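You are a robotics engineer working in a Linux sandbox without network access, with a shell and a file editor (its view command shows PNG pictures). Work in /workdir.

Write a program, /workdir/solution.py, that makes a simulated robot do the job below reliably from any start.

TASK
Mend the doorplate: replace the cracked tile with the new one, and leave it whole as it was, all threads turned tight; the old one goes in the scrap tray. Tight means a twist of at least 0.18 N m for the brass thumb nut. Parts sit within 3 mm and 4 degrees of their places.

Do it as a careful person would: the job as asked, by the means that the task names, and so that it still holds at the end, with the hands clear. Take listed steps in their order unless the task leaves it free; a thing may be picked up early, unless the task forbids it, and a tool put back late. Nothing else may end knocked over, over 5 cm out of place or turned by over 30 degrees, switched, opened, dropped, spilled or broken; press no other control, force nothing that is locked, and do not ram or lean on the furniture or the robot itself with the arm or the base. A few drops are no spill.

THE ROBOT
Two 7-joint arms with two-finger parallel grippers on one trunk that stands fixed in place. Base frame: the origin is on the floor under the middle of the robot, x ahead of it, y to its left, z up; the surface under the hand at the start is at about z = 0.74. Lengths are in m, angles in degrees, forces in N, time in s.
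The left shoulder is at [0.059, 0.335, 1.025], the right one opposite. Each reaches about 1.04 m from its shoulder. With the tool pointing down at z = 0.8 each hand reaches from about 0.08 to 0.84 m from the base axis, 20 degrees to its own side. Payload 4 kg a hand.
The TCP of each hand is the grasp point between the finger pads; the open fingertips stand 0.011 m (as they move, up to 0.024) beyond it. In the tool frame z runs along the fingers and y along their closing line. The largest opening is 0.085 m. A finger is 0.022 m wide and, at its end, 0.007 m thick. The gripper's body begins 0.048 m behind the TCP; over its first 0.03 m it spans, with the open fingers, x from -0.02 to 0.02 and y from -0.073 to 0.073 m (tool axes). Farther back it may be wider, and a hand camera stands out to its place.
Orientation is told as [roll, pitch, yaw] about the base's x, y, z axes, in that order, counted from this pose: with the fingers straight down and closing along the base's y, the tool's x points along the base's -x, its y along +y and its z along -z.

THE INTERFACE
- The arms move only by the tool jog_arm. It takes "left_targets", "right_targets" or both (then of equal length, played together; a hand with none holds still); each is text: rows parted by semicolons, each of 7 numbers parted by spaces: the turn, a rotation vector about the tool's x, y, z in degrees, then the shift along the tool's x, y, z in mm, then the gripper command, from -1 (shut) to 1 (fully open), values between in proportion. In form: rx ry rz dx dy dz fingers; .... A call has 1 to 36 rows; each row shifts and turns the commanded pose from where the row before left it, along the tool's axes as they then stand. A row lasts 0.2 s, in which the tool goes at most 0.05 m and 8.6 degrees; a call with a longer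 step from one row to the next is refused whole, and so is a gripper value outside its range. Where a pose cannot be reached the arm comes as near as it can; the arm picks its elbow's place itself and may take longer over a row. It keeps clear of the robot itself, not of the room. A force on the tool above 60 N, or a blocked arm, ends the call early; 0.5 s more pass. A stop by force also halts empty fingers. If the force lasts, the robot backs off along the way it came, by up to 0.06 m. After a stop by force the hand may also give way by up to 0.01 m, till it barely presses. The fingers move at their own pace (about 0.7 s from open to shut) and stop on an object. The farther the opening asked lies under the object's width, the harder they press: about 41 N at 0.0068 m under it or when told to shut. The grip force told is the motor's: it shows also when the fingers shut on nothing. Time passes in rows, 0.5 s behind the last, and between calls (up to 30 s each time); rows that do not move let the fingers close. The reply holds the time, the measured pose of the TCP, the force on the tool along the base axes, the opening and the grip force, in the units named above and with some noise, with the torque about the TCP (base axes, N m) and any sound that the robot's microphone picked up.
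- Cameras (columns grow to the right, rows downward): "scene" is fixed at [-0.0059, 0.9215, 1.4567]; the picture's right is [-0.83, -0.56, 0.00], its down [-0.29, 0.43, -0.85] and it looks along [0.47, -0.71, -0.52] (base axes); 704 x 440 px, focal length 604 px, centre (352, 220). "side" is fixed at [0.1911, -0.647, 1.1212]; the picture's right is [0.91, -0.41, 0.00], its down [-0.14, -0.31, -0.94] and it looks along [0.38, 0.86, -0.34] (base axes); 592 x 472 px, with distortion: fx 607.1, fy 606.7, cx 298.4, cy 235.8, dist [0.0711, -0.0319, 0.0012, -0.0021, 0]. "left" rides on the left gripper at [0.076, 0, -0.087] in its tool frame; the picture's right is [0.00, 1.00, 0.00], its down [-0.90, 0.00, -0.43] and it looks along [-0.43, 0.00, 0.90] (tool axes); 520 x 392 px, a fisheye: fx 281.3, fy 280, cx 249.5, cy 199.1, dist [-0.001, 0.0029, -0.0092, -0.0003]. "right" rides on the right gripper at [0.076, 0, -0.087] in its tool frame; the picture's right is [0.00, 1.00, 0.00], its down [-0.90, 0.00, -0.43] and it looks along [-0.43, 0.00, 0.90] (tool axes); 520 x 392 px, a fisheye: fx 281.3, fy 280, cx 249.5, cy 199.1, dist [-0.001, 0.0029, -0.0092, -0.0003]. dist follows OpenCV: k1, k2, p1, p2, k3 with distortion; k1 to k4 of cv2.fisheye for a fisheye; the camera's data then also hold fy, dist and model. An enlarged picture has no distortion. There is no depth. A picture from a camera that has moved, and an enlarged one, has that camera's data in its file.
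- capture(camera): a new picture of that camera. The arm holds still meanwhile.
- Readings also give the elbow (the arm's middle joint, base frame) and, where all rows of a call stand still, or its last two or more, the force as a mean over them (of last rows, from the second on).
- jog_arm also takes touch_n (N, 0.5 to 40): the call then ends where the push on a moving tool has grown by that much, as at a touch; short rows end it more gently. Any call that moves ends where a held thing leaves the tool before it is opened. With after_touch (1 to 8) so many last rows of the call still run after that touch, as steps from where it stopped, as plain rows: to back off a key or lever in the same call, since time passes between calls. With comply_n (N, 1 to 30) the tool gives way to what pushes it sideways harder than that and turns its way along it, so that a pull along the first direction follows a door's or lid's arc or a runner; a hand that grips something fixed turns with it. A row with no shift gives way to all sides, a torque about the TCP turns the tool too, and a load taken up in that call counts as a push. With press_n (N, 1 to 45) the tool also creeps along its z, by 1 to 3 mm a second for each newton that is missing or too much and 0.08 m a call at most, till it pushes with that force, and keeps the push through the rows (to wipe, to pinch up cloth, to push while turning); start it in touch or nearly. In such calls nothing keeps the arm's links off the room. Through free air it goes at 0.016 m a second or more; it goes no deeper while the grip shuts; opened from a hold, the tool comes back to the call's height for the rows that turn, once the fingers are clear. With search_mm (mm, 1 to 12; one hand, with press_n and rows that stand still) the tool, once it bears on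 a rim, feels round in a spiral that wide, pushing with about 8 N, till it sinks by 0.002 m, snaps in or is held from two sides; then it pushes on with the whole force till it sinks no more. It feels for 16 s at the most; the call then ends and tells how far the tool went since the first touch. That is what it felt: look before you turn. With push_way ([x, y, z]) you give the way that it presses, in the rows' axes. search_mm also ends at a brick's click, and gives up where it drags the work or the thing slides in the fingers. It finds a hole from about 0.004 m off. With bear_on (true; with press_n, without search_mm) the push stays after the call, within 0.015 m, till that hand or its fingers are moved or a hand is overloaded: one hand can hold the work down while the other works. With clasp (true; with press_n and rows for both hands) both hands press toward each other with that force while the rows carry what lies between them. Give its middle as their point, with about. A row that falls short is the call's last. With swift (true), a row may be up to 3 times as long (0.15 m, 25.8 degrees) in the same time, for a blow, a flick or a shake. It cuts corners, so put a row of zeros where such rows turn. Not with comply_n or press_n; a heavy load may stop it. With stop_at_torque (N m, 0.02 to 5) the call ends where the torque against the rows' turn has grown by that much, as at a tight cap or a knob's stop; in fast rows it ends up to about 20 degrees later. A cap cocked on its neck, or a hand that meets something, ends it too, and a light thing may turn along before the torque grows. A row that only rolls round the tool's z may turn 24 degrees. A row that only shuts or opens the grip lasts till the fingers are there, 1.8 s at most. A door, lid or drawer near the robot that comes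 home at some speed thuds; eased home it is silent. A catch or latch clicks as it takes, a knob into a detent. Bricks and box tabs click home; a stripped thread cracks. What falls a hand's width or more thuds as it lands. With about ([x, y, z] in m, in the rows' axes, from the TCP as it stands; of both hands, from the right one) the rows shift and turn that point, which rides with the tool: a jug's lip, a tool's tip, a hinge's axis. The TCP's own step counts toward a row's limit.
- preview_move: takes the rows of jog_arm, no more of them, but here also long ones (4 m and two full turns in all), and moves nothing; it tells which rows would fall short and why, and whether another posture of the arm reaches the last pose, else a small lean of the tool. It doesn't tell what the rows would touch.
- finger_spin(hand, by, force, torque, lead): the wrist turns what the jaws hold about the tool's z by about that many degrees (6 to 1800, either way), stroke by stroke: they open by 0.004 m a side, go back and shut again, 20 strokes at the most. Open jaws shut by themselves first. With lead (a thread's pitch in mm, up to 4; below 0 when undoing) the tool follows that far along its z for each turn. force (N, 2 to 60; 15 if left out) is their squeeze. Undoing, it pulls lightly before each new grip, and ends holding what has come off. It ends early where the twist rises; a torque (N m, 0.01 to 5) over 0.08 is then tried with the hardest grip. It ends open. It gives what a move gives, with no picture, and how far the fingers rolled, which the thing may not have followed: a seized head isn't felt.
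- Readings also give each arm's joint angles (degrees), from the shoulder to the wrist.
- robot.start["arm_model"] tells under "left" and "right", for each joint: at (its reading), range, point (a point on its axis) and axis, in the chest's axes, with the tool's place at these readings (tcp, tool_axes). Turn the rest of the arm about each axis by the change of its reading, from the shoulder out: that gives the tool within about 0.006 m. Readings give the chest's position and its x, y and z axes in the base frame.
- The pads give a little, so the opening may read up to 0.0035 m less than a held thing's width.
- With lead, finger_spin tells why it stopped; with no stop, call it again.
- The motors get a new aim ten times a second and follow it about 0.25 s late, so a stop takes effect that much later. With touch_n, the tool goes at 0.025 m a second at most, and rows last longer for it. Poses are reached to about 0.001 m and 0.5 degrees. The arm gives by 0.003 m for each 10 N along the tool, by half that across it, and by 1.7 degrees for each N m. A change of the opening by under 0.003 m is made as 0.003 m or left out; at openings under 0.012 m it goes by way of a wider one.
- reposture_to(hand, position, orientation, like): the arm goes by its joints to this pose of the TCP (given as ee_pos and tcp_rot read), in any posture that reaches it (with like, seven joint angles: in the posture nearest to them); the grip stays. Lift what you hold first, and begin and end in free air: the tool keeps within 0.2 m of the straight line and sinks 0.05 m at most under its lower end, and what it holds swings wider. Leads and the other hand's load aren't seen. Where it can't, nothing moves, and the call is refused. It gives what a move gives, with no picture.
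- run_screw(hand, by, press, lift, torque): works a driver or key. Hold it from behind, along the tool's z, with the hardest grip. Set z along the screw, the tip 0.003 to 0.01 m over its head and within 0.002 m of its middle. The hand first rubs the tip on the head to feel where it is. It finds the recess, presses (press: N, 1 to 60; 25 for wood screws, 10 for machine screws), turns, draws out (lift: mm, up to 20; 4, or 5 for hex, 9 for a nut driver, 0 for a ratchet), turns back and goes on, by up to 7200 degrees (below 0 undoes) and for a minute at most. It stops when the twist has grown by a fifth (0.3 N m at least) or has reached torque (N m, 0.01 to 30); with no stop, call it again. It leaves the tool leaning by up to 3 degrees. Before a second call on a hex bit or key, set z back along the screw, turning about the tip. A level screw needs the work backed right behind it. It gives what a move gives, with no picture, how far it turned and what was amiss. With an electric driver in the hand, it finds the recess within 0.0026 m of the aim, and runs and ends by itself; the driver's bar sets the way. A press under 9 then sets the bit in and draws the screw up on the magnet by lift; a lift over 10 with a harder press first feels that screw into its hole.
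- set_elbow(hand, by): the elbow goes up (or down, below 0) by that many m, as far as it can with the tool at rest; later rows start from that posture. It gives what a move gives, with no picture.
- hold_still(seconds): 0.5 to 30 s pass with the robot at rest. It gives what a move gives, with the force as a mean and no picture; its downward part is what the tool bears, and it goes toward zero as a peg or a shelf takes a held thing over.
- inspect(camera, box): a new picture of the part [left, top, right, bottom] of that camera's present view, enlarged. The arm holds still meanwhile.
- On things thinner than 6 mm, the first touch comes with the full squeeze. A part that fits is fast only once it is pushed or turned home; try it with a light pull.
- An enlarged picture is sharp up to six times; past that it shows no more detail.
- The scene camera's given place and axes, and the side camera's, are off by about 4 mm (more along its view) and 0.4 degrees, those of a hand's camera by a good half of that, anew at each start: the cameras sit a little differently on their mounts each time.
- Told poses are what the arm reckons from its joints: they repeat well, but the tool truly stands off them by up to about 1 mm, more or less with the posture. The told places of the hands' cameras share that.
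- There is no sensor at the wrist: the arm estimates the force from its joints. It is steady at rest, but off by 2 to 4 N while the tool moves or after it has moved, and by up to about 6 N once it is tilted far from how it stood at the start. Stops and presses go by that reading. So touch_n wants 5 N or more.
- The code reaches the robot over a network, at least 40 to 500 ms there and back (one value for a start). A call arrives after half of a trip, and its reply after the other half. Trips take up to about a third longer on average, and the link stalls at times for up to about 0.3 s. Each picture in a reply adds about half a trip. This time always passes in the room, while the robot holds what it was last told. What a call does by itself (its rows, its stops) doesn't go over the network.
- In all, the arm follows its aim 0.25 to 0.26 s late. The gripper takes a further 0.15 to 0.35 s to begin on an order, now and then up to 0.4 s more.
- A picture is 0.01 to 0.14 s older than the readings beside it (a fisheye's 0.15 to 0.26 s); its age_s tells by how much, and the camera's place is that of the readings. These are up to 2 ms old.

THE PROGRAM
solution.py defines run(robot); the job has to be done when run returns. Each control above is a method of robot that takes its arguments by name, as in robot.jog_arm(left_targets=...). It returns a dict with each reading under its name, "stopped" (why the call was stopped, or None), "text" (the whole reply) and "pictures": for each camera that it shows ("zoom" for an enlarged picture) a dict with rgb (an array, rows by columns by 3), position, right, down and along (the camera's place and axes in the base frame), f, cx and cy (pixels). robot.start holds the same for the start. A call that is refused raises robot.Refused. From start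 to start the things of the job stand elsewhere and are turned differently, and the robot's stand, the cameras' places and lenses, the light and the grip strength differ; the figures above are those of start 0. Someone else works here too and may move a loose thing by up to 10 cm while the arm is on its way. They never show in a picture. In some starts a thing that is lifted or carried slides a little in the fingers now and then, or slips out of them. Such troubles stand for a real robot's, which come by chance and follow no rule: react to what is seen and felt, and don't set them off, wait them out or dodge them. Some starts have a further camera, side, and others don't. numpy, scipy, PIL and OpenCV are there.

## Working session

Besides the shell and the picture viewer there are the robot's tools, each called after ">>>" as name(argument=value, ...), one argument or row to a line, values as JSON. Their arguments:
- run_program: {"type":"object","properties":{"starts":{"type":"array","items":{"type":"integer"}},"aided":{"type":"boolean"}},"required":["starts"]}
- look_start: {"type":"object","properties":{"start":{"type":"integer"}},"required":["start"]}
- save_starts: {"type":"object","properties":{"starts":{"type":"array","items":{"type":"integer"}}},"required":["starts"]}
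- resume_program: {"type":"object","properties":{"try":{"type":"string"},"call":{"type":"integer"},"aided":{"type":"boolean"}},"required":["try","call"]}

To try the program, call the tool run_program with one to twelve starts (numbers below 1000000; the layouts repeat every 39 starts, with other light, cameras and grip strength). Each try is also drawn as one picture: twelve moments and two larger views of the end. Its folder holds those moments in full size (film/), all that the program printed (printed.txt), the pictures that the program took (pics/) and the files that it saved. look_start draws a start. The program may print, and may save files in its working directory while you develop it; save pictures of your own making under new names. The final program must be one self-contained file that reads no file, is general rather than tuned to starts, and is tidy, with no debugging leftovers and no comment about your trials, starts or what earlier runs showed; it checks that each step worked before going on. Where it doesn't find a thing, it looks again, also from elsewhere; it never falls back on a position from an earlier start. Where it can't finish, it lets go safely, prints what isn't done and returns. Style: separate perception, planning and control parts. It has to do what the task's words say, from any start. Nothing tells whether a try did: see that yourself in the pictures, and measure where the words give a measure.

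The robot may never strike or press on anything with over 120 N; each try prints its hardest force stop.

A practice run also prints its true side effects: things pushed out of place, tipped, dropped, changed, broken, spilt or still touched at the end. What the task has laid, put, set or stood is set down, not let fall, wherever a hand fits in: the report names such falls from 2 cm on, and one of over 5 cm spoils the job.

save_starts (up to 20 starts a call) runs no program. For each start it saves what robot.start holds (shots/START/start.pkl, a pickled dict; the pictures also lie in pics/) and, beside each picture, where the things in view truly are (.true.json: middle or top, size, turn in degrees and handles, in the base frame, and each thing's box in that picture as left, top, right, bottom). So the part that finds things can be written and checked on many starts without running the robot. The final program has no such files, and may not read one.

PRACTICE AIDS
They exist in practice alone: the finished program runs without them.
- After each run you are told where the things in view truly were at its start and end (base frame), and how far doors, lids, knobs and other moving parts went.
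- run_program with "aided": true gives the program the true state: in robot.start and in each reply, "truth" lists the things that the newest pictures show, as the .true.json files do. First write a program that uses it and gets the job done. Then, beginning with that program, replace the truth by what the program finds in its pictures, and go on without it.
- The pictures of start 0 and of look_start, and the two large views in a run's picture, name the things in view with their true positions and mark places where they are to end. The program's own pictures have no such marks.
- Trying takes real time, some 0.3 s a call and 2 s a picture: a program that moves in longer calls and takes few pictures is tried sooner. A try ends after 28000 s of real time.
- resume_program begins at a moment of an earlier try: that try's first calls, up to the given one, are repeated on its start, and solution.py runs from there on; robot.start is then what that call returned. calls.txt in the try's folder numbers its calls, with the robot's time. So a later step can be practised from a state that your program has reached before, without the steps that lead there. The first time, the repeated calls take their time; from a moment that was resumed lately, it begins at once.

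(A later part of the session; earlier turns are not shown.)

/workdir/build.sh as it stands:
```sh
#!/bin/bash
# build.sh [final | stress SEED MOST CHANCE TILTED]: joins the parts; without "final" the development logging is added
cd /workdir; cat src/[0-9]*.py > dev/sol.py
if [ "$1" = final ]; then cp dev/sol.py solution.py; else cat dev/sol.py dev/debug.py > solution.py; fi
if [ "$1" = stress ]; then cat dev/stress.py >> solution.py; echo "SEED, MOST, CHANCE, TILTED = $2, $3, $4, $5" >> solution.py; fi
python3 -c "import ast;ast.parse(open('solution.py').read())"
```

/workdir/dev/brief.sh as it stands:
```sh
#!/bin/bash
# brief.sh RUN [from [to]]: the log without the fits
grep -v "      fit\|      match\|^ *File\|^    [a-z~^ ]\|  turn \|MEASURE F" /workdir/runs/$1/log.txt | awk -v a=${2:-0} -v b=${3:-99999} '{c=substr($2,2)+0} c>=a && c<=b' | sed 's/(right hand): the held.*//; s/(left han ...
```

View /workdir/runs/023_start2/film.png

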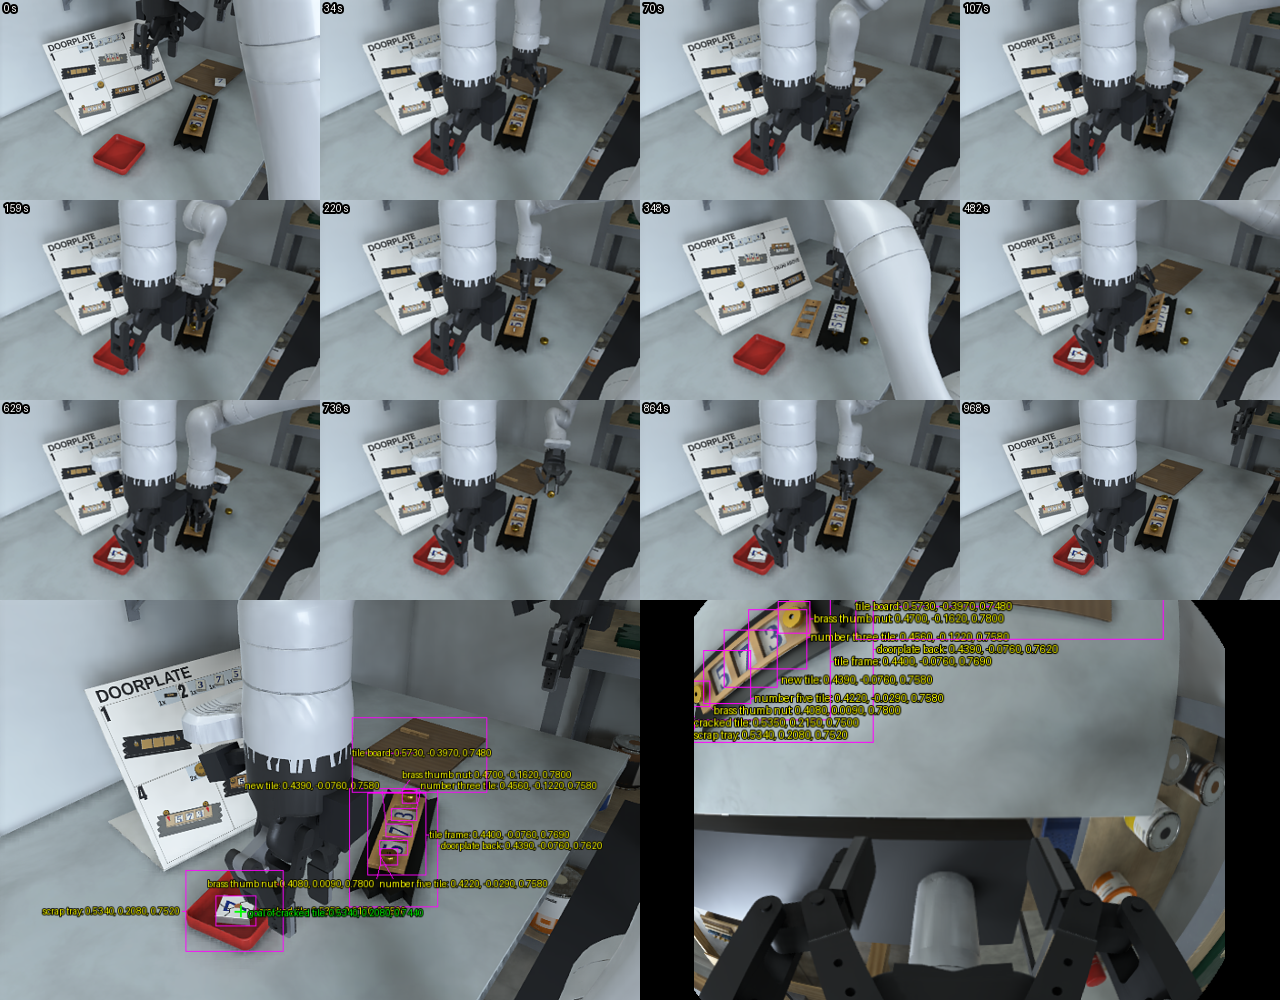

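```bash
cd /workdir && dev/brief.sh 023_start2 178 203; echo ...; dev/brief.sh 023_start2 354 420
```

```text
 376.8 c178 FORCED DROP cracked tile [498.1 102.6 793.2] y-67.9 t[ 0. -0.1]
 385.6 c187 see cracked tile mid [470.2 14.9 757.7] low 745.7 up[2.1 0.7 9.8] foot y-68.1 t[-4.1 11.8] TRUTH cracked err [ 0.2 0.9 -1.3] tilt 12
 385.6 c187 RECOVERED from: the cracked tile was dropped for practice
 385.6 c187 GRASP cracked tile left steps 0 effort 0.0 awk 0.0 twist 31 w50 hand [474.4 16.3 777.8] y111.9 t[-4.1 11.8]
 390.1 c190 see cracked tile mid [468.8 14.8 758.1] low 746.1 up[2. 0.7 9.8] foot y-68.0 t[-4.3 11.8] TRUTH cracked err [-1.2 0.8 -0.9] tilt 12
 394.6 c192 feel left short 0.3 xy[ 0.8 -0.2] F[1. 0.3 0.8] w60.1 j[ 21 53 -19 81 6 56 30]
 396.5 c193 shut cracked tile w49.9 f42 [473.8 16.3 778.6] y112.2 t[-4.4 11.8]
 400.7 c195 stopped: stopped in row 6 
 404.9 c200 see cracked tile mid [534. 215.8 747.9] low 741.4 foot y-59.5 TRUTH cracked err [-1. 0.8 -2.1] tilt 0
 404.9 c200 RECOVERED from: the cracked tile slipped out of the fingers
 406.6 c202 see scrap tray mid [533.1 207.6 752. ] low 740.0 foot y99.7 TRUTH scrap t err [-0.9 -0.4 -0. ] tilt 0
 406.6 c202 == fitting the new tile [439. -75.2 739.3] y-67.9
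 406.6 c202 GRASP new tile right steps 0 effort 0.0 awk 2.8 twist 29 w50 hand [ 498.6 -349.8 768.3] y-152.9 t[0.4 0.5]
...
 659.4 c354 see left thumb nut mid [404.2 8.1 780.6] low 773.1 foot y-68.5 TRUTH brass t err [-0.8 -0.9 -0.4] tilt 0
 659.4 c354 == fitting the right thumb nut [437.9 -77.2 739.3] y-68.5
 659.4 c354 GRASP right thumb nut right steps 0 effort 0.0 awk 0.0 twist 18 w25 hand [ 379.8 -184.8 769.5] y-136.7
 663.6 c357 see right thumb nut mid [ 379.9 -184.9 747.1] low 739.6 foot y-136.7 TRUTH brass t err [-1.1 -0.9 0.1] tilt 0
 668.5 c359 feel right short -0.4 xy[ 0.2 -0.2] F[ 0.2 -2.2 0.8] w35.3 j[ 45 36 28 125 -39 27 58]
 670.3 c360 shut right thumb nut w23.9 f33 [ 380.7 -184.5 769.4] y-136.8 t[ 0.1 -0.2]
 672.9 c361 stopped: stopped in row 10 
 716.7 c399 see right thumb nut mid [ 389.6 -203.3 752.1] low 739.6 up[ 4.3 -9. 0. ] foot y115.3 t[0. 0.] TRUTH brass t err [-0.4 -0.3 0.1] tilt 90
 716.7 c399 RECOVERED from: the right thumb nut slipped out of the fingers
 716.7 c399 GRASP right thumb nut right steps 1 effort 0.0 awk 0.4 twist 97 w25 hand [ 398.4 -221.8 764.4] y-64.7 t[49.7 23.5]
 725.9 c403 see right thumb nut mid [ 390.1 -203.5 752.7] low 740.2 up[ 4.2 -9.1 0. ] foot y114.9 t[-0. -0.] TRUTH brass t err [ 0.1 -0.5 0.7] tilt 90
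 732.4 c407 feel right short -0.3 xy[-0.7 -0.1] F[0.7 0.8 0.8] w35.3 j[-16 59 -1 102 -42 68 164]
 733.8 c408 shut right thumb nut w23.9 f33 [ 398.5 -222.3 764.8] y-65.3 t[50.1 23. ]
 736.2 c409 parking mid [ 380.1 -196.4 746.8] low 739.3 foot y-137.4 hand [ 375. -185.2 767.3] y-65.3 t[-31.8 -14.6]
 744.6 c412 feel right short 7.5 xy[0.2 0.2] F[-1.4 -1.1 0.3] w23.9 touch j[ 80 52 42 119 0 32 68]
 749.1 c417 see right thumb nut mid [ 382.2 -200.3 747.1] low 739.6 foot y-137.4 TRUTH brass t err [ 0.2 -1.3 0.1] tilt 0
 749.1 c417 GRASP right thumb nut right steps 0 effort 0.0 awk 0.0 twist 20 w25 hand [ 382.2 -200.3 769.7] y-137.4
 758.0 c420 rest right j[ 1 -4 2 121 0 64 1]
```

```bash
cd /workdir && rm -rf src_023 && cp -r src src_023 && ./build.sh stress 1 4 0.3 0.45
```

```text
(no output)
```

>>> run_program(
  starts=[1,24,19,38,5,6,7,9,12,14,20,22],
  aided=true,
)

```text
start 1: the program ran to its end; ended at 1124 s after 555 calls; force stops 0; side effects: none; picture: runs/024_start1/film.png
truly, at the start (base frame, m): doorplate back middle [0.711, -0.111, 0.762], turned -27.0 degrees; new tile middle [0.934, -0.142, 0.754], turned 155.0 degrees; number five tile middle [0.668, -0.089, 0.758], turned -27.0 degrees; number three tile middle [0.755, -0.134, 0.758], turned -27.0 degrees; tile frame middle [0.711, -0.111, 0.769], turned -27.0 degrees; brass thumb nut middle [0.63, -0.07, 0.78], turned -27.0 degrees; brass thumb nut middle [0.792, -0.153, 0.78], turned -27.0 degrees; cracked tile middle [0.711, -0.111, 0.758], turned -27.0 degrees; scrap tray top [0.601, 0.183, 0.744], turned -45.0 degrees; scrap tray middle [0.601, 0.183, 0.752], turned -45.0 degrees
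truly, at the end (base frame, m): doorplate back middle [0.711, -0.112, 0.762], turned -27.0 degrees; new tile middle [0.711, -0.112, 0.758], turned -27.0 degrees; number five tile middle [0.668, -0.089, 0.758], turned -27.0 degrees; number three tile middle [0.755, -0.134, 0.758], turned -27.0 degrees; tile frame middle [0.711, -0.112, 0.769], turned -28.0 degrees; brass thumb nut middle [0.63, -0.07, 0.78], turned -14.0 degrees; brass thumb nut middle [0.792, -0.153, 0.78], turned -162.0 degrees; cracked tile middle [0.608, 0.189, 0.75], turned -15.0 degrees; scrap tray top [0.601, 0.183, 0.744], turned -45.0 degrees; scrap tray middle [0.601, 0.183, 0.752], turned -45.0 degrees
Trying again, because the left thumb nut was dropped for practice.
Trying again, because the fingers met something on their way down to the left thumb nut.
Trying again, because the cracked tile was dropped for practice.
Trying again, because the cracked tile was dropped for practice.
The left thumb nut is tightened with 0.32 N m.
The right thumb nut is tightened with 0.28 N m.
The doorplate is mended.
sim 1124 s, real 1655 s

start 24: the program ran to its end; ended at 1357 s after 730 calls; force stops 0; side effects: none; picture: runs/024_start24/film.png
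truly, at the start (base frame, m): doorplate back middle [0.722, -0.082, 0.762], turned -50.0 degrees; new tile middle [0.902, -0.196, 0.754], turned 121.0 degrees; number five tile middle [0.69, -0.045, 0.758], turned -50.0 degrees; number three tile middle [0.753, -0.12, 0.758], turned -50.0 degrees; tile frame middle [0.722, -0.082, 0.769], turned -50.0 degrees; brass thumb nut middle [0.664, -0.012, 0.78], turned -50.0 degrees; brass thumb nut middle [0.78, -0.152, 0.78], turned -50.0 degrees; cracked tile middle [0.722, -0.082, 0.758], turned -50.0 degrees; scrap tray top [0.592, 0.181, 0.744], turned -17.0 degrees; scrap tray middle [0.592, 0.181, 0.752], turned -17.0 degrees
truly, at the end (base frame, m): doorplate back middle [0.661, -0.105, 0.762], turned -49.0 degrees; new tile middle [0.662, -0.104, 0.758], turned -49.0 degrees; number five tile middle [0.63, -0.068, 0.758], turned -49.0 degrees; number three tile middle [0.693, -0.142, 0.758], turned -49.0 degrees; tile frame middle [0.657, -0.108, 0.779], turned -53.0 degrees; brass thumb nut middle [0.602, -0.036, 0.786], turned 129.0 degrees; brass thumb nut middle [0.635, -0.215, 0.747], turned -134.0 degrees; cracked tile middle [0.594, 0.182, 0.75], turned -16.0 degrees; scrap tray top [0.592, 0.182, 0.744], turned -16.0 degrees; scrap tray middle [0.592, 0.182, 0.752], turned -16.0 degrees
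Trying again, because the right thumb nut was dropped for practice.
Trying again, because the fingers did not get hold of the right thumb nut.
Trying again, because the fingers did not get hold of the right thumb nut.
Trying again, because the fingers did not get hold of the right thumb nut.
Trying again, because the fingers did not get hold of the right thumb nut.
Trying again, because the cracked tile was dropped for practice.
Trying again, because the tile frame was dropped for practice.
Trying again, because the left thumb nut was dropped for practice.
Trying again, because the fingers met something on their way down to the left thumb nut.
Trying again, because the fingers met something on their way down to the left thumb nut.
Trying again, because the fingers met something on their way down to the left thumb nut.
Trying again, because the fingers met something on their way down to the left thumb nut.
Trying again, because the fingers met something on their way down to the left thumb nut.
Trying again, because the fingers met something on their way down to the left thumb nut.
Trying again, because the fingers met something on their way down to the left thumb nut.
Stopped because the doorplate is nowhere to be seen. Not done: fitting the left thumb nut, fitting the right thumb nut, tightening the left thumb nut, tightening the right thumb nut, leaving the doorplate where it lay.
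sim 1357 s, real 1782 s

start 19: the program ran to its end; ended at 1508 s after 650 calls; force stops 0; side effects: none; picture: runs/024_start19/film.png
truly, at the start (base frame, m): doorplate back middle [0.674, -0.106, 0.762], turned -70.0 degrees; new tile middle [0.693, -0.397, 0.754], turned -65.0 degrees; number five tile middle [0.658, -0.06, 0.758], turned -70.0 degrees; number three tile middle [0.691, -0.152, 0.758], turned -70.0 degrees; tile frame middle [0.674, -0.106, 0.769], turned -70.0 degrees; brass thumb nut middle [0.643, -0.02, 0.78], turned -70.0 degrees; brass thumb nut middle [0.706, -0.191, 0.78], turned -70.0 degrees; cracked tile middle [0.674, -0.106, 0.758], turned -70.0 degrees; scrap tray top [0.701, 0.161, 0.744], turned -121.0 degrees; scrap tray middle [0.701, 0.161, 0.752], turned -121.0 degrees; tile board middle [0.716, -0.454, 0.748], turned -90.0 degrees
truly, at the end (base frame, m): doorplate back middle [0.675, -0.107, 0.762], turned -69.0 degrees; new tile middle [0.675, -0.107, 0.758], turned -70.0 degrees; number five tile middle [0.658, -0.06, 0.758], turned -69.0 degrees; number three tile middle [0.692, -0.153, 0.758], turned -69.0 degrees; tile frame middle [0.675, -0.108, 0.769], turned -70.0 degrees; brass thumb nut middle [0.643, -0.022, 0.78], turned 9.0 degrees; brass thumb nut middle [0.707, -0.192, 0.78], turned 63.0 degrees; cracked tile middle [0.703, 0.159, 0.75], turned -68.0 degrees; scrap tray top [0.701, 0.161, 0.744], turned -121.0 degrees
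Trying again, because the cracked tile slipped out of the fingers.
Trying again, because the left thumb nut was dropped for practice.
Trying again, because the left thumb nut was dropped for practice.
Trying again, because the fingers did not get hold of the left thumb nut.
Trying again, because the left thumb nut was dropped for practice.
The left thumb nut is tightened with 0.37 N m.
The right thumb nut is tightened with 0.39 N m.
The doorplate is mended.
sim 1508 s, real 1897 s

start 38: the program ran to its end; ended at 923 s after 502 calls; force stops 0; side effects: none; picture: runs/024_start38/film.png
truly, at the start (base frame, m): doorplate back middle [0.527, -0.037, 0.762], turned -53.0 degrees; new tile middle [0.574, -0.295, 0.753], turned 177.0 degrees; number five tile middle [0.498, 0.002, 0.758], turned -53.0 degrees; number three tile middle [0.556, -0.077, 0.758], turned -53.0 degrees; tile frame middle [0.527, -0.037, 0.769], turned -53.0 degrees; brass thumb nut middle [0.473, 0.036, 0.78], turned -53.0 degrees; brass thumb nut middle [0.581, -0.11, 0.78], turned -53.0 degrees; cracked tile middle [0.527, -0.037, 0.758], turned -53.0 degrees; scrap tray top [0.656, 0.258, 0.744], turned -101.0 degrees; tile board middle [0.673, -0.347, 0.748], turned -90.0 degrees; scrap tray middle [0.656, 0.258, 0.752], turned -101.0 degrees; doorplate leaflet middle [0.885, 0.06, 0.873], turned -82.0 degrees
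truly, at the end (base frame, m): doorplate back middle [0.528, -0.036, 0.762], turned -50.0 degrees; new tile middle [0.528, -0.037, 0.758], turned -50.0 degrees; number five tile middle [0.497, 0.002, 0.758], turned -51.0 degrees; number three tile middle [0.559, -0.073, 0.758], turned -50.0 degrees; tile frame middle [0.484, -0.071, 0.76], turned -52.0 degrees; brass thumb nut middle [0.539, 0.107, 0.747], turned -143.0 degrees; brass thumb nut middle [0.492, -0.135, 0.747], turned -43.0 degrees; cracked tile middle [0.657, 0.256, 0.75], turned -51.0 degrees; scrap tray top [0.656, 0.258, 0.744], turned -101.0 degrees; green plaque middle [0.221, -0.75, 0.957], turned -180.0 degrees; scrap tray middle [0.656, 0.258, 0.752], turned -101.0 degrees; tile board middle [0.673, -0.347, 0.748], turned -90.0 degrees
Trying again, because the right thumb nut was dropped for practice.
Trying again, because the tile frame was dropped for practice.
Trying again, because the tile frame was dropped for practice.
Trying again, because the fingers met something on their way down to the tile frame.
Trying again, because the fingers met something on their way down to the tile frame.
Trying again, because the fingers met something on their way down to the tile frame.
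Trying again, because the fingers met something on their way down to the tile frame.
Trying again, because the fingers met something on their way down to the tile frame.
Trying again, because the fingers met something on their way down to the tile frame.
Trying again, because the fingers met something on their way down to the tile frame.
Trying again, because the fingers met something on their way down to the tile frame.
Trying again, because the fingers met something on their way down to the tile frame.
Trying again, because the fingers did not get hold of the tile frame.
Trying again, because the fingers met something on their way down to the tile frame.
Trying again, because the fingers met something on their way down to the tile frame.
Trying again, because the fingers did not get hold of the tile frame.
Trying again, because the fingers did not get hold of the tile frame.
Trying again, because the fingers did not get hold of the tile frame.
Trying again, because the fingers met something on their way down to the tile frame.
Trying again, because the fingers met something on their way down to the tile frame.
Trying again, because the fingers met something on their way down to the tile frame.
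Stopped because the tile frame could not be brought to its place. Not done: fitting the frame, fitting the left thumb nut, fitting the right thumb nut, tightening the left thumb nut, tightening the right thumb nut, leaving the doorplate where it lay.
sim 923 s, real 1187 s

start 5: the program ran to its end; ended at 1191 s after 673 calls; force stops 0; side effects: none; picture: runs/024_start5/film.png
truly, at the start (base frame, m): doorplate back middle [0.548, -0.117, 0.762], turned -114.0 degrees; new tile middle [0.538, -0.378, 0.752], turned -77.0 degrees; number five tile middle [0.567, -0.072, 0.758], turned -114.0 degrees; number three tile middle [0.528, -0.162, 0.758], turned -114.0 degrees; tile frame middle [0.548, -0.117, 0.769], turned -114.0 degrees; brass thumb nut middle [0.584, -0.034, 0.78], turned -114.0 degrees; brass thumb nut middle [0.511, -0.2, 0.78], turned -114.0 degrees; cracked tile middle [0.548, -0.117, 0.758], turned -114.0 degrees; scrap tray top [0.595, 0.159, 0.744], turned -86.0 degrees; tile board middle [0.631, -0.463, 0.748], turned -99.0 degrees; scrap tray middle [0.595, 0.159, 0.752], turned -86.0 degrees; doorplate leaflet middle [0.776, -0.076, 0.873], turned -88.0 degrees
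truly, at the end (base frame, m): doorplate back middle [0.547, -0.116, 0.762], turned -113.0 degrees; new tile middle [0.548, -0.117, 0.758], turned -114.0 degrees; number five tile middle [0.567, -0.071, 0.758], turned -113.0 degrees; number three tile middle [0.528, -0.161, 0.758], turned -113.0 degrees; tile frame middle [0.548, -0.117, 0.769], turned -114.0 degrees; brass thumb nut middle [0.584, -0.033, 0.78], turned 154.0 degrees; brass thumb nut middle [0.511, -0.2, 0.78], turned -71.0 degrees; cracked tile middle [0.595, 0.158, 0.75], turned -110.0 degrees; scrap tray top [0.595, 0.159, 0.744], turned -86.0 degrees; scrap tray middle [0.595, 0.159, 0.752], turned -86.0 degrees; tile board middle [0.631, -0.463, 0.748], turned -99.0 degrees
Trying again, because the new tile was dropped for practice.
Trying again, because the tile frame slipped out of the fingers.
Trying again, because the right thumb nut was dropped for practice.
Trying again, because the right thumb nut was dropped for practice.
Trying again, because the fingers did not get hold of the right thumb nut.
The left thumb nut is tightened with 0.37 N m.
The right thumb nut is tightened with 0.35 N m.
The doorplate is mended.
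sim 1191 s, real 1688 s

start 6: the program ran to its end; ended at 1432 s after 759 calls; force stops 0; side effects: none; picture: runs/024_start6/film.png
truly, at the start (base frame, m): doorplate back middle [0.451, -0.029, 0.762], turned -120.0 degrees; new tile middle [0.551, -0.299, 0.754], turned 174.0 degrees; number five tile middle [0.475, 0.013, 0.758], turned -120.0 degrees; number three tile middle [0.426, -0.072, 0.758], turned -120.0 degrees; tile frame middle [0.451, -0.029, 0.769], turned -120.0 degrees; brass thumb nut middle [0.496, 0.05, 0.78], turned -120.0 degrees; brass thumb nut middle [0.405, -0.108, 0.78], turned -120.0 degrees; cracked tile middle [0.451, -0.029, 0.758], turned -120.0 degrees; scrap tray top [0.564, 0.251, 0.744], turned -97.0 degrees; scrap tray middle [0.564, 0.251, 0.752], turned -97.0 degrees; doorplate leaflet middle [0.759, 0.051, 0.873], turned -96.0 degrees; tile board middle [0.548, -0.352, 0.748], turned -87.0 degrees
truly, at the end (base frame, m): doorplate back middle [0.45, -0.028, 0.762], turned -119.0 degrees; new tile middle [0.451, -0.028, 0.758], turned -119.0 degrees; number five tile middle [0.474, 0.015, 0.758], turned -119.0 degrees; number three tile middle [0.427, -0.071, 0.758], turned -119.0 degrees; tile frame middle [0.451, -0.029, 0.769], turned -119.0 degrees; brass thumb nut middle [0.401, 0.077, 0.747], turned 175.0 degrees; brass thumb nut middle [0.318, -0.077, 0.747], turned 151.0 degrees; cracked tile middle [0.564, 0.249, 0.75], turned -119.0 degrees; scrap tray top [0.564, 0.251, 0.744], turned -97.0 degrees; tile board middle [0.548, -0.352, 0.748], turned -87.0 degrees; scrap tray middle [0.564, 0.251, 0.752], turned -97.0 degrees
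Trying again, because the left thumb nut was dropped for practice.
Trying again, because the left thumb nut was dropped for practice.
Trying again, because the fingers did not get hold of the left thumb nut.
Trying again, because the fingers did not get hold of the left thumb nut.
Trying again, because the left thumb nut was dropped for practice.
Trying again, because the right hand cannot reach its goal.
Trying again, because the right hand cannot reach its goal.
Trying again, because the right hand cannot reach its goal.
Trying again, because the left thumb nut was dropped for practice.
Stopped because the left thumb nut does not go into its place. Not done: fitting the left thumb nut, fitting the right thumb nut, tightening the left thumb nut, tightening the right thumb nut, leaving the doorplate where it lay.
sim 1431 s, real 1842 s

start 7: the program ran to its end; ended at 1023 s after 538 calls; force stops 1, the hardest at 60 N; side effects: none; picture: runs/024_start7/film.png
truly, at the start (base frame, m): doorplate back middle [0.573, -0.067, 0.762], turned -99.0 degrees; new tile middle [0.651, -0.385, 0.754], turned -115.0 degrees; number five tile middle [0.581, -0.019, 0.758], turned -99.0 degrees; number three tile middle [0.566, -0.115, 0.758], turned -99.0 degrees; tile frame middle [0.573, -0.067, 0.769], turned -99.0 degrees; brass thumb nut middle [0.588, 0.023, 0.78], turned -99.0 degrees; brass thumb nut middle [0.559, -0.157, 0.78], turned -99.0 degrees; cracked tile middle [0.573, -0.067, 0.758], turned -99.0 degrees; scrap tray top [0.584, 0.219, 0.744], turned -96.0 degrees; scrap tray middle [0.584, 0.219, 0.752], turned -96.0 degrees; tile board middle [0.622, -0.437, 0.748], turned -102.0 degrees
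truly, at the end (base frame, m): doorplate back middle [0.574, -0.066, 0.762], turned -99.0 degrees; new tile middle [0.575, -0.066, 0.758], turned -99.0 degrees; number five tile middle [0.583, -0.017, 0.758], turned -99.0 degrees; number three tile middle [0.567, -0.115, 0.758], turned -99.0 degrees; tile frame middle [0.574, -0.066, 0.769], turned -99.0 degrees; brass thumb nut middle [0.589, 0.024, 0.78], turned -150.0 degrees; brass thumb nut middle [0.56, -0.156, 0.78], turned -41.0 degrees; cracked tile middle [0.585, 0.219, 0.75], turned -96.0 degrees; scrap tray top [0.584, 0.219, 0.744], turned -96.0 degrees; scrap tray middle [0.584, 0.219, 0.752], turned -96.0 degrees; tile board middle [0.622, -0.437, 0.748], turned -102.0 degrees
Trying again, because the right thumb nut was dropped for practice.
Trying again, because the tile frame was dropped for practice.
Trying again, because the fingers met something on their way down to the tile frame.
Trying again, because the fingers did not get hold of the tile frame.
Trying again, because the right hand was stopped: stopped in row 1 (right hand): the force on the tool passed its limit at 60 N (the readings are from after the stop); the commanded pose is now the measured one.
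Trying again, because the left thumb nut was dropped for practice.
Trying again, because the fingers met something on their way down to the left thumb nut.
Trying again, because the right thumb nut was dropped for practice.
Trying again, because the fingers did not get hold of the right thumb nut.
The left thumb nut is tightened with 0.30 N m.
The right thumb nut is tightened with 0.24 N m.
The doorplate is mended.
sim 1023 s, real 1463 s

start 9: the program ran to its end; ended at 1327 s after 844 calls; force stops 0; side effects: none; picture: runs/024_start9/film.png
truly, at the start (base frame, m): doorplate back middle [0.384, -0.018, 0.762], turned -87.0 degrees; new tile middle [0.569, -0.301, 0.754], turned -50.0 degrees; number five tile middle [0.381, 0.031, 0.758], turned -87.0 degrees; number three tile middle [0.386, -0.066, 0.758], turned -87.0 degrees; tile frame middle [0.384, -0.018, 0.769], turned -87.0 degrees; brass thumb nut middle [0.379, 0.073, 0.78], turned -87.0 degrees; brass thumb nut middle [0.389, -0.108, 0.78], turned -87.0 degrees; cracked tile middle [0.384, -0.018, 0.758], turned -87.0 degrees; scrap tray top [0.536, 0.265, 0.744], turned -113.0 degrees; tile board middle [0.573, -0.347, 0.748], turned -90.0 degrees; scrap tray middle [0.536, 0.265, 0.752], turned -113.0 degrees; doorplate leaflet middle [0.795, 0.043, 0.873], turned -83.0 degrees
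truly, at the end (base frame, m): doorplate back middle [0.385, -0.014, 0.762], turned -82.0 degrees; new tile middle [0.383, -0.22, 0.765], turned -164.0 degrees; number five tile middle [0.383, -0.024, 0.766], turned -61.0 degrees; number three tile middle [0.392, -0.063, 0.758], turned -82.0 degrees; tile frame middle [0.551, -0.006, 0.744], turned -83.0 degrees; brass thumb nut middle [0.467, 0.078, 0.747], turned -163.0 degrees; brass thumb nut middle [0.491, -0.089, 0.747], turned -175.0 degrees; cracked tile middle [0.536, 0.265, 0.75], turned -82.0 degrees; scrap tray top [0.536, 0.265, 0.744], turned -113.0 degrees; scrap tray middle [0.536, 0.265, 0.752], turned -113.0 degrees; tile board middle [0.573, -0.347, 0.748], turned -90.0 degrees
Trying again, because the new tile was dropped for practice.
Trying again, because the fingers met something on their way down to the new tile.
Trying again, because the fingers met something on their way down to the new tile.
Stopped because the new tile does not go into its place. Not done: fitting the new tile, fitting the frame, fitting the left thumb nut, fitting the right thumb nut, tightening the left thumb nut, tightening the right thumb nut, leaving the doorplate where it lay.
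sim 1327 s, real 2003 s

start 12: the program ran to its end; ended at 1080 s after 552 calls; force stops 0; side effects: none; picture: runs/024_start12/film.png
truly, at the start (base frame, m): doorplate back middle [0.542, 0.043, 0.762], turned -76.0 degrees; new tile middle [0.597, -0.252, 0.754], turned -140.0 degrees; number five tile middle [0.53, 0.09, 0.758], turned -76.0 degrees; number three tile middle [0.554, -0.005, 0.758], turned -76.0 degrees; tile frame middle [0.542, 0.043, 0.769], turned -76.0 degrees; brass thumb nut middle [0.52, 0.131, 0.78], turned -76.0 degrees; brass thumb nut middle [0.565, -0.045, 0.78], turned -76.0 degrees; cracked tile middle [0.542, 0.043, 0.758], turned -76.0 degrees; scrap tray top [0.606, 0.32, 0.744], turned -74.0 degrees; tile board middle [0.623, -0.297, 0.748], turned -90.0 degrees; scrap tray middle [0.606, 0.32, 0.752], turned -74.0 degrees; doorplate leaflet middle [0.804, 0.081, 0.873], turned -88.0 degrees
truly, at the end (base frame, m): doorplate back middle [0.542, 0.043, 0.762], turned -76.0 degrees; new tile middle [0.541, 0.044, 0.758], turned -76.0 degrees; number five tile middle [0.53, 0.091, 0.758], turned -76.0 degrees; number three tile middle [0.554, -0.004, 0.758], turned -76.0 degrees; tile frame middle [0.542, 0.043, 0.769], turned -76.0 degrees; brass thumb nut middle [0.52, 0.132, 0.78], turned -63.0 degrees; brass thumb nut middle [0.564, -0.045, 0.78], turned -124.0 degrees; cracked tile middle [0.607, 0.319, 0.75], turned -75.0 degrees; scrap tray top [0.606, 0.32, 0.744], turned -74.0 degrees; scrap tray middle [0.606, 0.32, 0.752], turned -74.0 degrees; green plaque middle [0.17, -0.7, 0.957], turned 180.0 degrees; tile board middle [0.623, -0.297, 0.748], turned -90.0 degrees
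Trying again, because the left thumb nut was dropped for practice.
Trying again, because the new tile was dropped for practice.
Trying again, because the tile frame was dropped for practice.
Trying again, because the left thumb nut was dropped for practice.
The left thumb nut is tightened with 0.35 N m.
The right thumb nut is tightened with 0.37 N m.
The doorplate is mended.
sim 1080 s, real 1522 s

start 14: the program ran to its end; ended at 1020 s after 513 calls; force stops 0; side effects: none; picture: runs/024_start14/film.png
truly, at the start (base frame, m): doorplate back middle [0.532, -0.073, 0.762], turned -106.0 degrees; new tile middle [0.58, -0.315, 0.754], turned -54.0 degrees; number five tile middle [0.545, -0.026, 0.758], turned -106.0 degrees; number three tile middle [0.519, -0.12, 0.758], turned -106.0 degrees; tile frame middle [0.532, -0.073, 0.769], turned -106.0 degrees; brass thumb nut middle [0.557, 0.015, 0.78], turned -106.0 degrees; brass thumb nut middle [0.508, -0.16, 0.78], turned -106.0 degrees; cracked tile middle [0.532, -0.073, 0.758], turned -106.0 degrees; scrap tray top [0.602, 0.193, 0.744], turned -89.0 degrees; scrap tray middle [0.602, 0.193, 0.752], turned -89.0 degrees; tile board middle [0.623, -0.397, 0.748], turned -90.0 degrees; doorplate leaflet middle [0.814, -0.017, 0.873], turned -83.0 degrees
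truly, at the end (base frame, m): doorplate back middle [0.532, -0.072, 0.762], turned -106.0 degrees; new tile middle [0.533, -0.072, 0.758], turned -106.0 degrees; number five tile middle [0.546, -0.024, 0.758], turned -106.0 degrees; number three tile middle [0.519, -0.119, 0.758], turned -105.0 degrees; tile frame middle [0.532, -0.072, 0.769], turned -106.0 degrees; brass thumb nut middle [0.557, 0.016, 0.78], turned 89.0 degrees; brass thumb nut middle [0.508, -0.159, 0.78], turned 162.0 degrees; cracked tile middle [0.602, 0.191, 0.75], turned -103.0 degrees; scrap tray top [0.602, 0.193, 0.744], turned -89.0 degrees; tile board middle [0.623, -0.397, 0.748], turned -90.0 degrees; scrap tray middle [0.602, 0.193, 0.752], turned -89.0 degrees
Trying again, because the left thumb nut was dropped for practice.
Trying again, because the fingers met something on their way down to the left thumb nut.
Trying again, because the cracked tile was dropped for practice.
Trying again, because the tile frame was dropped for practice.
Trying again, because the tile frame was dropped for practice.
The left thumb nut is tightened with 0.56 N m.
The right thumb nut is tightened with 0.41 N m.
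The doorplate is mended.
sim 1020 s, real 1459 s

start 20: the program ran to its end; ended at 1021 s after 580 calls; force stops 0; side effects: none; picture: runs/024_start20/film.png
truly, at the start (base frame, m): doorplate back middle [0.595, -0.119, 0.762], turned -108.0 degrees; new tile middle [0.585, -0.395, 0.754], turned 89.0 degrees; number five tile middle [0.61, -0.072, 0.758], turned -108.0 degrees; number three tile middle [0.58, -0.165, 0.758], turned -108.0 degrees; tile frame middle [0.595, -0.119, 0.769], turned -108.0 degrees; brass thumb nut middle [0.623, -0.032, 0.78], turned -108.0 degrees; brass thumb nut middle [0.567, -0.205, 0.78], turned -108.0 degrees; cracked tile middle [0.595, -0.119, 0.758], turned -108.0 degrees; scrap tray top [0.669, 0.142, 0.744], turned -94.0 degrees; scrap tray middle [0.669, 0.142, 0.752], turned -94.0 degrees; tile board middle [0.657, -0.451, 0.748], turned -89.0 degrees; doorplate leaflet middle [0.88, -0.035, 0.873], turned -84.0 degrees
truly, at the end (base frame, m): doorplate back middle [0.589, -0.119, 0.762], turned -107.0 degrees; new tile middle [0.59, -0.12, 0.758], turned -106.0 degrees; number five tile middle [0.604, -0.072, 0.758], turned -107.0 degrees; number three tile middle [0.576, -0.167, 0.758], turned -107.0 degrees; tile frame middle [0.59, -0.119, 0.769], turned -106.0 degrees; brass thumb nut middle [0.615, -0.032, 0.781], turned -143.0 degrees; brass thumb nut middle [0.522, -0.214, 0.768], turned -99.0 degrees; cracked tile middle [0.674, 0.134, 0.75], turned -105.0 degrees; scrap tray top [0.669, 0.142, 0.744], turned -94.0 degrees; tile board middle [0.657, -0.451, 0.748], turned -89.0 degrees
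Trying again, because the right thumb nut was dropped for practice.
Trying again, because the tile frame was dropped for practice.
Trying again, because the right thumb nut was dropped for practice.
Trying again, because the right thumb nut was dropped for practice.
Trying again, because the fingers met something on their way down to the right thumb nut.
Stopped because the right thumb nut could not be brought to its place. Not done: fitting the right thumb nut, tightening the left thumb nut, tightening the right thumb nut, leaving the doorplate where it lay.
sim 1020 s, real 1387 s

start 22: the program ran to its end; ended at 1736 s after 926 calls; force stops 0; side effects: none; picture: runs/024_start22/film.png
truly, at the start (base frame, m): doorplate back middle [0.547, -0.023, 0.762], turned -89.0 degrees; new tile middle [0.475, -0.301, 0.752], turned 89.0 degrees; number five tile middle [0.547, 0.026, 0.758], turned -89.0 degrees; number three tile middle [0.548, -0.072, 0.758], turned -89.0 degrees; tile frame middle [0.547, -0.023, 0.769], turned -89.0 degrees; brass thumb nut middle [0.546, 0.068, 0.78], turned -89.0 degrees; brass thumb nut middle [0.549, -0.114, 0.78], turned -89.0 degrees; cracked tile middle [0.547, -0.023, 0.758], turned -89.0 degrees; scrap tray top [0.546, 0.263, 0.744], turned -106.0 degrees; scrap tray middle [0.546, 0.263, 0.752], turned -106.0 degrees; tile board middle [0.584, -0.371, 0.748], turned -90.0 degrees; doorplate leaflet middle [0.771, 0.036, 0.873], turned -99.0 degrees
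truly, at the end (base frame, m): doorplate back middle [0.547, -0.022, 0.762], turned -88.0 degrees; new tile middle [0.547, -0.022, 0.758], turned -88.0 degrees; number five tile middle [0.545, 0.027, 0.758], turned -88.0 degrees; number three tile middle [0.548, -0.071, 0.758], turned -88.0 degrees; tile frame middle [0.547, -0.021, 0.769], turned -88.0 degrees; brass thumb nut middle [0.543, 0.069, 0.78], turned -180.0 degrees; brass thumb nut middle [0.55, -0.112, 0.781], turned 25.0 degrees; cracked tile middle [0.545, 0.263, 0.75], turned -87.0 degrees; scrap tray top [0.546, 0.263, 0.744], turned -106.0 degrees; scrap tray middle [0.546, 0.263, 0.752], turned -106.0 degrees; tile board middle [0.584, -0.371, 0.748], turned -90.0 degrees
Trying again, because the tile frame was dropped for practice.
Trying again, because the right thumb nut was dropped for practice.
Trying again, because the fingers met something on their way down to the right thumb nut.
Trying again, because the fingers met something on their way down to the right thumb nut.
Trying again, because the fingers met something on their way down to the right thumb nut.
Trying again, because the fingers met something on their way down to the right thumb nut.
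Trying again, because the fingers met something on their way down to the right thumb nut.
Trying again, because the right thumb nut was dropped for practice.
The left thumb nut is tightened with 0.37 N m.
Stopped because the right thumb nut does not turn as it should. Not done: tightening the right thumb nut, leaving the doorplate where it lay.
sim 1736 s, real 2475 s
```

```bash
cd /workdir; for s in 24 38 6 9 20 22 7; do echo "--- $s"; grep "FORCED\|== fit\|== tight" runs/024_start$s/log.txt | cut -c1-110; done; dev/brief.sh 024_start22 640 930 | grep -v "TIGHTEN 0.00" | head -50
```

```text
--- 24
 380.5 c139 FORCED DROP right thumb nut  [ 636.9 -214.3  794.2] y-132.3 t[-0.2 -0.1]
 620.9 c273 FORCED DROP cracked tile  [587.8 176.4 793.9] y-49.1 t[-0.  -0.1]
 699.0 c319 == fitting the new tile [ 662.  -103.8  740.2] y-48.9 t[-0.  0.]
 784.2 c361 == fitting the frame [ 661.4 -104.6  740.2] y-49.2 t[-0.  0.]
 804.8 c372 FORCED DROP tile frame  [571.1 -85.  794.6] y-59.6 t[-0.  0.]
 853.9 c402 == fitting the left thumb nut [ 660.6 -104.4  740.2] y-49.3 t[-0.  0.]
 877.2 c414 FORCED DROP left thumb nut  [577.5 -38.5 794.8] y-169.3 t[0.2 0.3]
--- 38
 341.0 c133 FORCED DROP right thumb nut tilted [ 491.6 -132.5  794.3] y-119.5 t[ 0.1 -0.2]
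 406.8 c171 FORCED DROP tile frame  [ 419.8 -143.4  794.6] y-65.2 t[ 0.2 -0.2]
 520.7 c243 == fitting the new tile [528.4 -34.  740.2] y-50.2 t[-0.  0.]
 560.4 c268 == fitting the frame [528.8 -33.4 740.2] y-50.1 t[-0.  0.]
 578.5 c279 FORCED DROP tile frame  [493.9 -62.2 793.7] y-50.4 t[-0.1  0.2]
--- 6
 439.6 c195 == fitting the new tile [450.4 -28.8 739.7] y-118.4 t[-0.  0.]
 486.8 c222 == fitting the frame [450.3 -28.7 739.7] y-118.6 t[-0.  0.]
 521.9 c246 == fitting the left thumb nut [450.7 -27.9 739.7] y-118.6 t[-0.  0.]
 570.2 c263 FORCED DROP left thumb nut tilted [464.8  61.3 794.1] y-81.4 t[ 0.4 -0. ]
 693.8 c340 FORCED DROP left thumb nut  [465.5  98.  806.2] y-32.4 t[-84.  -32.9]
1030.2 c526 FORCED DROP left thumb nut tilted [443.5 172.8 793.2] y8.5 t[-0.4  0. ]
1170.5 c599 FORCED DROP left thumb nut tilted [391.9  84.2 822.5] y-9.8 t[ 27.1 -85.8]
--- 9
 423.6 c199 == fitting the new tile [383.2 -16.  739.5] y-82.5 t[-0.  0.]
 471.2 c219 FORCED DROP new tile tilted [ 486.4 -174.9  794.3] y-64.2 t[-0.2  0. ]
1316.5 c838 FORCED DROP new tile tilted [363.9 -45.4 794.2] y-82.1 t[-0.2 -0.3]
--- 20
 302.4 c123 FORCED DROP right thumb nut  [ 475.  -190.1  792.8] y-129.8 t[0.3 0.1]
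 398.1 c189 == fitting the new tile [ 592.2 -116.6  739.5] y-105.2 t[-0.  0.]
 436.3 c212 == fitting the frame [ 592.3 -116.9  739.5] y-105.3 t[-0.  0.]
 451.8 c223 FORCED DROP tile frame  [ 548.9 -104.9  793.9] y-105.5 t[0.1 0.2]
 485.4 c253 == fitting the left thumb nut [ 592.4 -115.9  739.5] y-105.3 t[-0.  0.]
 607.9 c308 == fitting the right thumb nut [ 588.4 -118.7  739.5] y-106.8 t[-0.  0.]
 661.9 c342 FORCED DROP right thumb nut tilted [ 484.3 -198.5  792.8] y-114.3 t[ 0.2 -0. ]
 704.5 c373 FORCED DROP right thumb nut  [ 556.6 -225.5  793.4] y-61.9 t[-0.2 -0.2]
--- 22
 384.2 c143 FORCED DROP tile frame  [378.9  12.4 793.8] y-87.1 t[0.1 0.3]
 501.5 c208 == fitting the new tile [544.6 -22.3 739.8] y-87.1 t[-0.  0.]
 550.2 c234 == fitting the frame [545.8 -22.2 739.8] y-87.1 t[-0.  0.]
 583.4 c255 == fitting the left thumb nut [545.8 -21.9 739.8] y-87.1 t[-0.  0.]
 729.5 c312 == fitting the right thumb nut [544.9 -23.2 739.8] y-88.0 t[-0.  0.]
 771.1 c329 FORCED DROP right thumb nut tilted [ 547.8 -134.4  793.5] y-43.1 t[-0.2  0.1]
1015.6 c471 FORCED DROP right thumb nut  [ 508.6 -128.3  793.2] y-28.8 t[-0.2  0.1]
1172.1 c562 == tightening the left thumb nut [545.4 -22.9 739.8] y-88.5 t[-0.  0.]
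1206.4 c584 == tightening the right thumb nut [545.2 -23.6 739.8] y-88.3 t[-0.  0.]
--- 7
 319.1 c123 FORCED DROP right thumb nut  [ 466.7 -151.6  793.1] y-121.2 t[ 0.2 -0. ]
 415.1 c186 == fitting the new tile [571.2 -65.  739.6] y-95.8 t[-0.  0.]
 450.6 c209 == fitting the frame [572.5 -66.2 739.6] y-95.7 t[-0.  0.]
 468.7 c220 FORCED DROP tile frame  [528.1 -61.5 793.8] y-95.7 t[0.  0.4]
 566.1 c288 == fitting the left thumb nut [573.7 -66.2 739.6] y-95.5 t[-0.  0.]
 585.9 c301 FORCED DROP left thumb nut  [580.1   4.3 793.3] y-95.6 t[-0.3 -0.1]
 744.9 c377 == fitting the right thumb nut [572.9 -65.8 739.6] y-96.5 t[-0.  0.]
 764.5 c387 FORCED DROP right thumb nut  [ 560.8 -176.3  793.3] y-51.1 t[-0.2 -0.2]
 930.7 c470 == tightening the left thumb nut [573.7 -64.7 739.6] y-96.6 t[-0.  0.]
 963.7 c494 == tightening the right thumb nut [575.8 -65.  739.6] y-97.2 t[-0.  0.]
1314.2 c652 feel right short -0.4 xy[-0.5 0.4] F[2. 1.1 1.3] w40.0 j[ 10 48 -25 85 24 52 50]
1346.7 c673 feel right short -0.5 xy[-0.8 -0.1] F[ 1.6 -2.9 0.5] w40.0 j[ 11 48 -23 86 22 51 51]
1378.8 c694 feel right short -0.2 xy[-0.5 0.2] F[ 2.8 -0.1 1. ] w40.0 j[ 12 48 -21 86 20 51 53]
1409.7 c715 feel right short -0.1 xy[-0.8 0.2] F[ 3.3 -0.1 1.2] w40.0 j[19 46 -8 86 8 49 17]
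1442.3 c736 feel right short 0.2 xy[-0.7 0.5] F[ 2.7 -0.7 0.8] w40.5 j[20 46 -7 86 7 49 18]
1475.0 c757 feel right short -0.2 xy[-0.5 -0.4] F[ 2.5 -0.7 0.3] w40.0 j[20 46 -6 86 6 49 19]
1507.2 c778 feel right short -0.2 xy[-0.4 0.9] F[ 1.7 -0.7 -0.5] w40.0 j[21 46 -5 85 5 49 19]
1539.3 c799 feel right short -0.8 xy[ 0.1 -0.3] F[ 1.3 -0.5 1.2] w40.5 j[22 46 -4 85 4 49 20]
1571.7 c820 feel right short -0.5 xy[-0.4 0.6] F[ 2.2 -0.7 0.6] w40.5 j[22 46 -4 85 4 49 20]
1604.0 c841 feel right short -0.5 xy[-0.1 0.3] F[1.2 0.9 1. ] w40.0 j[23 46 -2 85 2 49 22]
1636.6 c862 feel right short -0.4 xy[-0.7 0.3] F[ 2.6 -1. 1.1] w40.0 j[24 46 -1 86 1 49 23]
1669.2 c883 feel right short -0.1 xy[-0.2 -0. ] F[ 2.4 -0.1 1.1] w40.0 j[24 46 0 86 0 49 23]
1701.3 c904 feel right short 0.2 xy[-0.7 0.6] F[2.7 0.2 0.6] w40.0 j[25 46 1 86 -1 49 24]
1723.0 c920 Traceback (most recent call last):
1732.6 c923 rest right j[ 6 -5 7 121 0 64 1]
1735.9 c926 rest left j[ -3 -4 -1 121 0 64 2]
1735.9 c926 end
```

```bash
cd /workdir && dev/brief.sh 024_start22 505 600 | cut -c1-150; awk '{c=substr($2,2)+0} c>=584' runs/024_start22/log.txt | grep "turn " | awk '{print $2,$6,$7,$8,$(NF-2)}' | tr '\n' '|' | cut -c1-2500
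```

```text
1076.9 c507 feel right short -0.7 xy[-0.6 0.1] F[1.6 0. 0.6] w25.7 j[ 9 49 -27 86 26 52 48]
1081.2 c511 hold [ -0.1 0.6 -32.3] y135.0 t[-0.6 0.4]
1086.8 c514 feel right short -0.5 xy[-0.7 0.5] F[ 1.6 -0.4 0.3] w25.7 j[ 9 49 -27 86 26 52 48]
1091.0 c518 hold [ 0.1 0.2 -32. ] y135.0 t[-0.5 0.6]
1096.9 c521 feel right short -0.4 xy[0.1 0.3] F[2.4 0.3 0.6] w25.7 j[ 9 48 -27 86 26 52 48]
1101.1 c525 hold [ -0.2 0.5 -32.1] y135.0 t[-0.5 0.7]
1106.5 c528 feel right short -0.4 xy[-0.4 0.4] F[ 1.4 -1.1 0.2] w25.7 j[ 9 48 -26 86 26 52 48]
1110.8 c532 hold [ -0.1 0.3 -32.1] y135.0 t[-0.8 0.6]
1117.7 c536 feel right short 8.2 xy[0.1 0.2] F[ 1.8 -0.7 1.7] w25.7 touch j[ 8 48 -28 86 27 53 47]
1125.3 c543 see right thumb nut mid [ 549.4 -114.1 787.3] low 779.8 foot y47.1 TRUTH brass t err [-0.6 4.9 0.3] tilt 142
1131.5 c545 feel right short -0.3 xy[-0.7 0.5] F[2.3 0. 0.9] w35.6 j[ 8 49 -28 85 26 53 48]
1172.1 c562 see right thumb nut mid [ 546.4 -114.5 779.2] low 771.7 foot y-88.5 TRUTH brass t err [-1.6 0.5 -0.8] tilt 180
1172.1 c562 == tightening the left thumb nut [545.4 -22.9 739.8] y-88.5
1183.5 c567 feel right short -0.8 xy[-0.8 0.1] F[2.4 1.9 1.3] w39.7 j[ 23 63 -41 61 39 69 30]
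1198.8 c577 TIGHTEN 0.37 opened T-0.04
1206.4 c584 == tightening the right thumb nut [545.2 -23.6 739.8] y-88.3
1217.0 c589 feel right short -0.8 xy[-0.5 0.4] F[ 3.5 0.3 -0.3] w40.5 j[ 7 50 -30 86 29 53 46]
1231.8 c600 TIGHTEN 0.00 opened T0.00
c592 -98 w24.0 z802.6 T-0.06|c593 -108 w24.0 z802.5 T-0.04|c594 -118 w24.0 z802.5 T-0.22|c595 -128 w24.0 z802.5 T-0.22|c596 -138 w24.0 z802.5 T0.07|c597 -148 w24.0 z802.5 T-0.08|c598 -158 w24.0 z802.4 T-0.08|c599 -168 w24.0 z802.4 T-0.03|c600 -178 w24.0 z802.4 T0.00|c613 -98 w24.0 z802.7 T0.07|c614 -108 w24.0 z802.6 T-0.05|c615 -118 w24.0 z802.6 T-0.10|c616 -128 w24.0 z802.6 T-0.09|c617 -138 w24.0 z802.6 T0.08|c618 -148 w24.0 z802.6 T-0.10|c619 -158 w24.0 z802.6 T-0.27|c620 -168 w24.0 z802.5 T-0.06|c621 -178 w24.0 z802.5 T0.05|c634 -98 w24.0 z802.8 T-0.03|c635 -108 w24.0 z802.8 T-0.07|c636 -118 w24.0 z802.7 T-0.02|c637 -128 w24.0 z802.7 T-0.02|c638 -138 w24.0 z802.7 T-0.12|c639 -148 w24.0 z802.6 T-0.13|c640 -158 w24.0 z802.6 T-0.17|c641 -168 w24.0 z802.9 T-0.06|c642 -178 w24.0 z802.9 T-0.07|c655 -98 w24.0 z802.9 T-0.04|c656 -108 w24.0 z802.9 T-0.02|c657 -118 w24.0 z802.8 T-0.15|c658 -128 w24.0 z802.8 T0.07|c659 -138 w24.0 z802.7 T0.10|c660 -148 w24.0 z802.7 T-0.29|c661 -158 w24.0 z802.7 T-0.25|c662 -168 w24.0 z802.7 T-0.22|c663 -178 w24.0 z802.7 T-0.04|c676 -98 w24.0 z802.6 T-0.01|c677 -108 w24.0 z802.5 T-0.05|c678 -118 w24.0 z802.5 T-0.14|c679 -128 w24.0 z802.4 T-0.07|c680 -138 w24.0 z802.4 T-0.14|c681 -148 w24.0 z802.4 T0.11|c682 -158 w24.0 z802.3 T-0.18|c683 -168 w24.0 z802.4 T-0.18|c684 -178 w24.0 z802.4 T0.01|c697 -98 w24.0 z803.0 T0.03|c698 -108 w24.0 z803.0 T-0.01|c699 -118 w24.0 z803.0 T0.02|c700 -128 w24.0 z803.0 T-0.11|c701 -138 w24.0 z802.9 T0.01|c702 -148 w24.0 z802.6 T-0.16|c703 -158 w24.0 z802.5 T-0.10|c704 -168 w24.0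 z802.5 T-0.20|c705 -178 w24.0 z802.5 T0.18|c718 -143 w24.0 z802.6 T-0.11|c719 -153 w24.0 z802.6 T-0.29|c720 -163 w24.0 z802.5 T-0.04|c721 -173 w24.0 z802.5 T-0.18|c722 -183 w24.0 z802.5 T-0.12|c723 -193 w24.0 z802.5 T-0.03|c724 -203 w24.0 z802.5 T-0.07|c725 -213 w24.0 z802.5 T0.05|c726 -223 w24.0 z802.5 T-0.15|c739 -143 w24.0 z802.9 T-0.09|c740 -153 w24.0 z802.9 T0.04|c741 -163 w24.0 z802.8 T-0.16|c742 -173 w24.0 z802.7 T-0.14|c743 -183 w24.0 z802.7 T-0.01|c744 -193 w24.0 z802.8 T-0.17|c745 -203 w24.0 z802.8 T-0.22|c746 -213 w24.0 z802.8 T-0.34|c747 -223 w24.0 z802.8 T-0.43|c760 -143 w24.0 z803.1 T-0.29|c761 -153 w24.0 z803.1 T-0.06|c762 -163 w24.0 z803.0 T-0.20|c763 -173 w24.0 z803.0 T0.06|c764 -183 w24.0 z802.9 T-0.13|c765 -193 w24.0 z802.9 T-0.13|c766 -203 w24.0 z802.9 T-0.09|c767 -213 w24.0 z802.9 T-0.03|c768 -223 w24.0 z802.9 T-0.15|c781 -143 w24.0 z802.7 T-0.23|c782 -153 w24.0 z802.7 T-0.08|c783 -163 w24.0 z802.6 T0.13|c78
```

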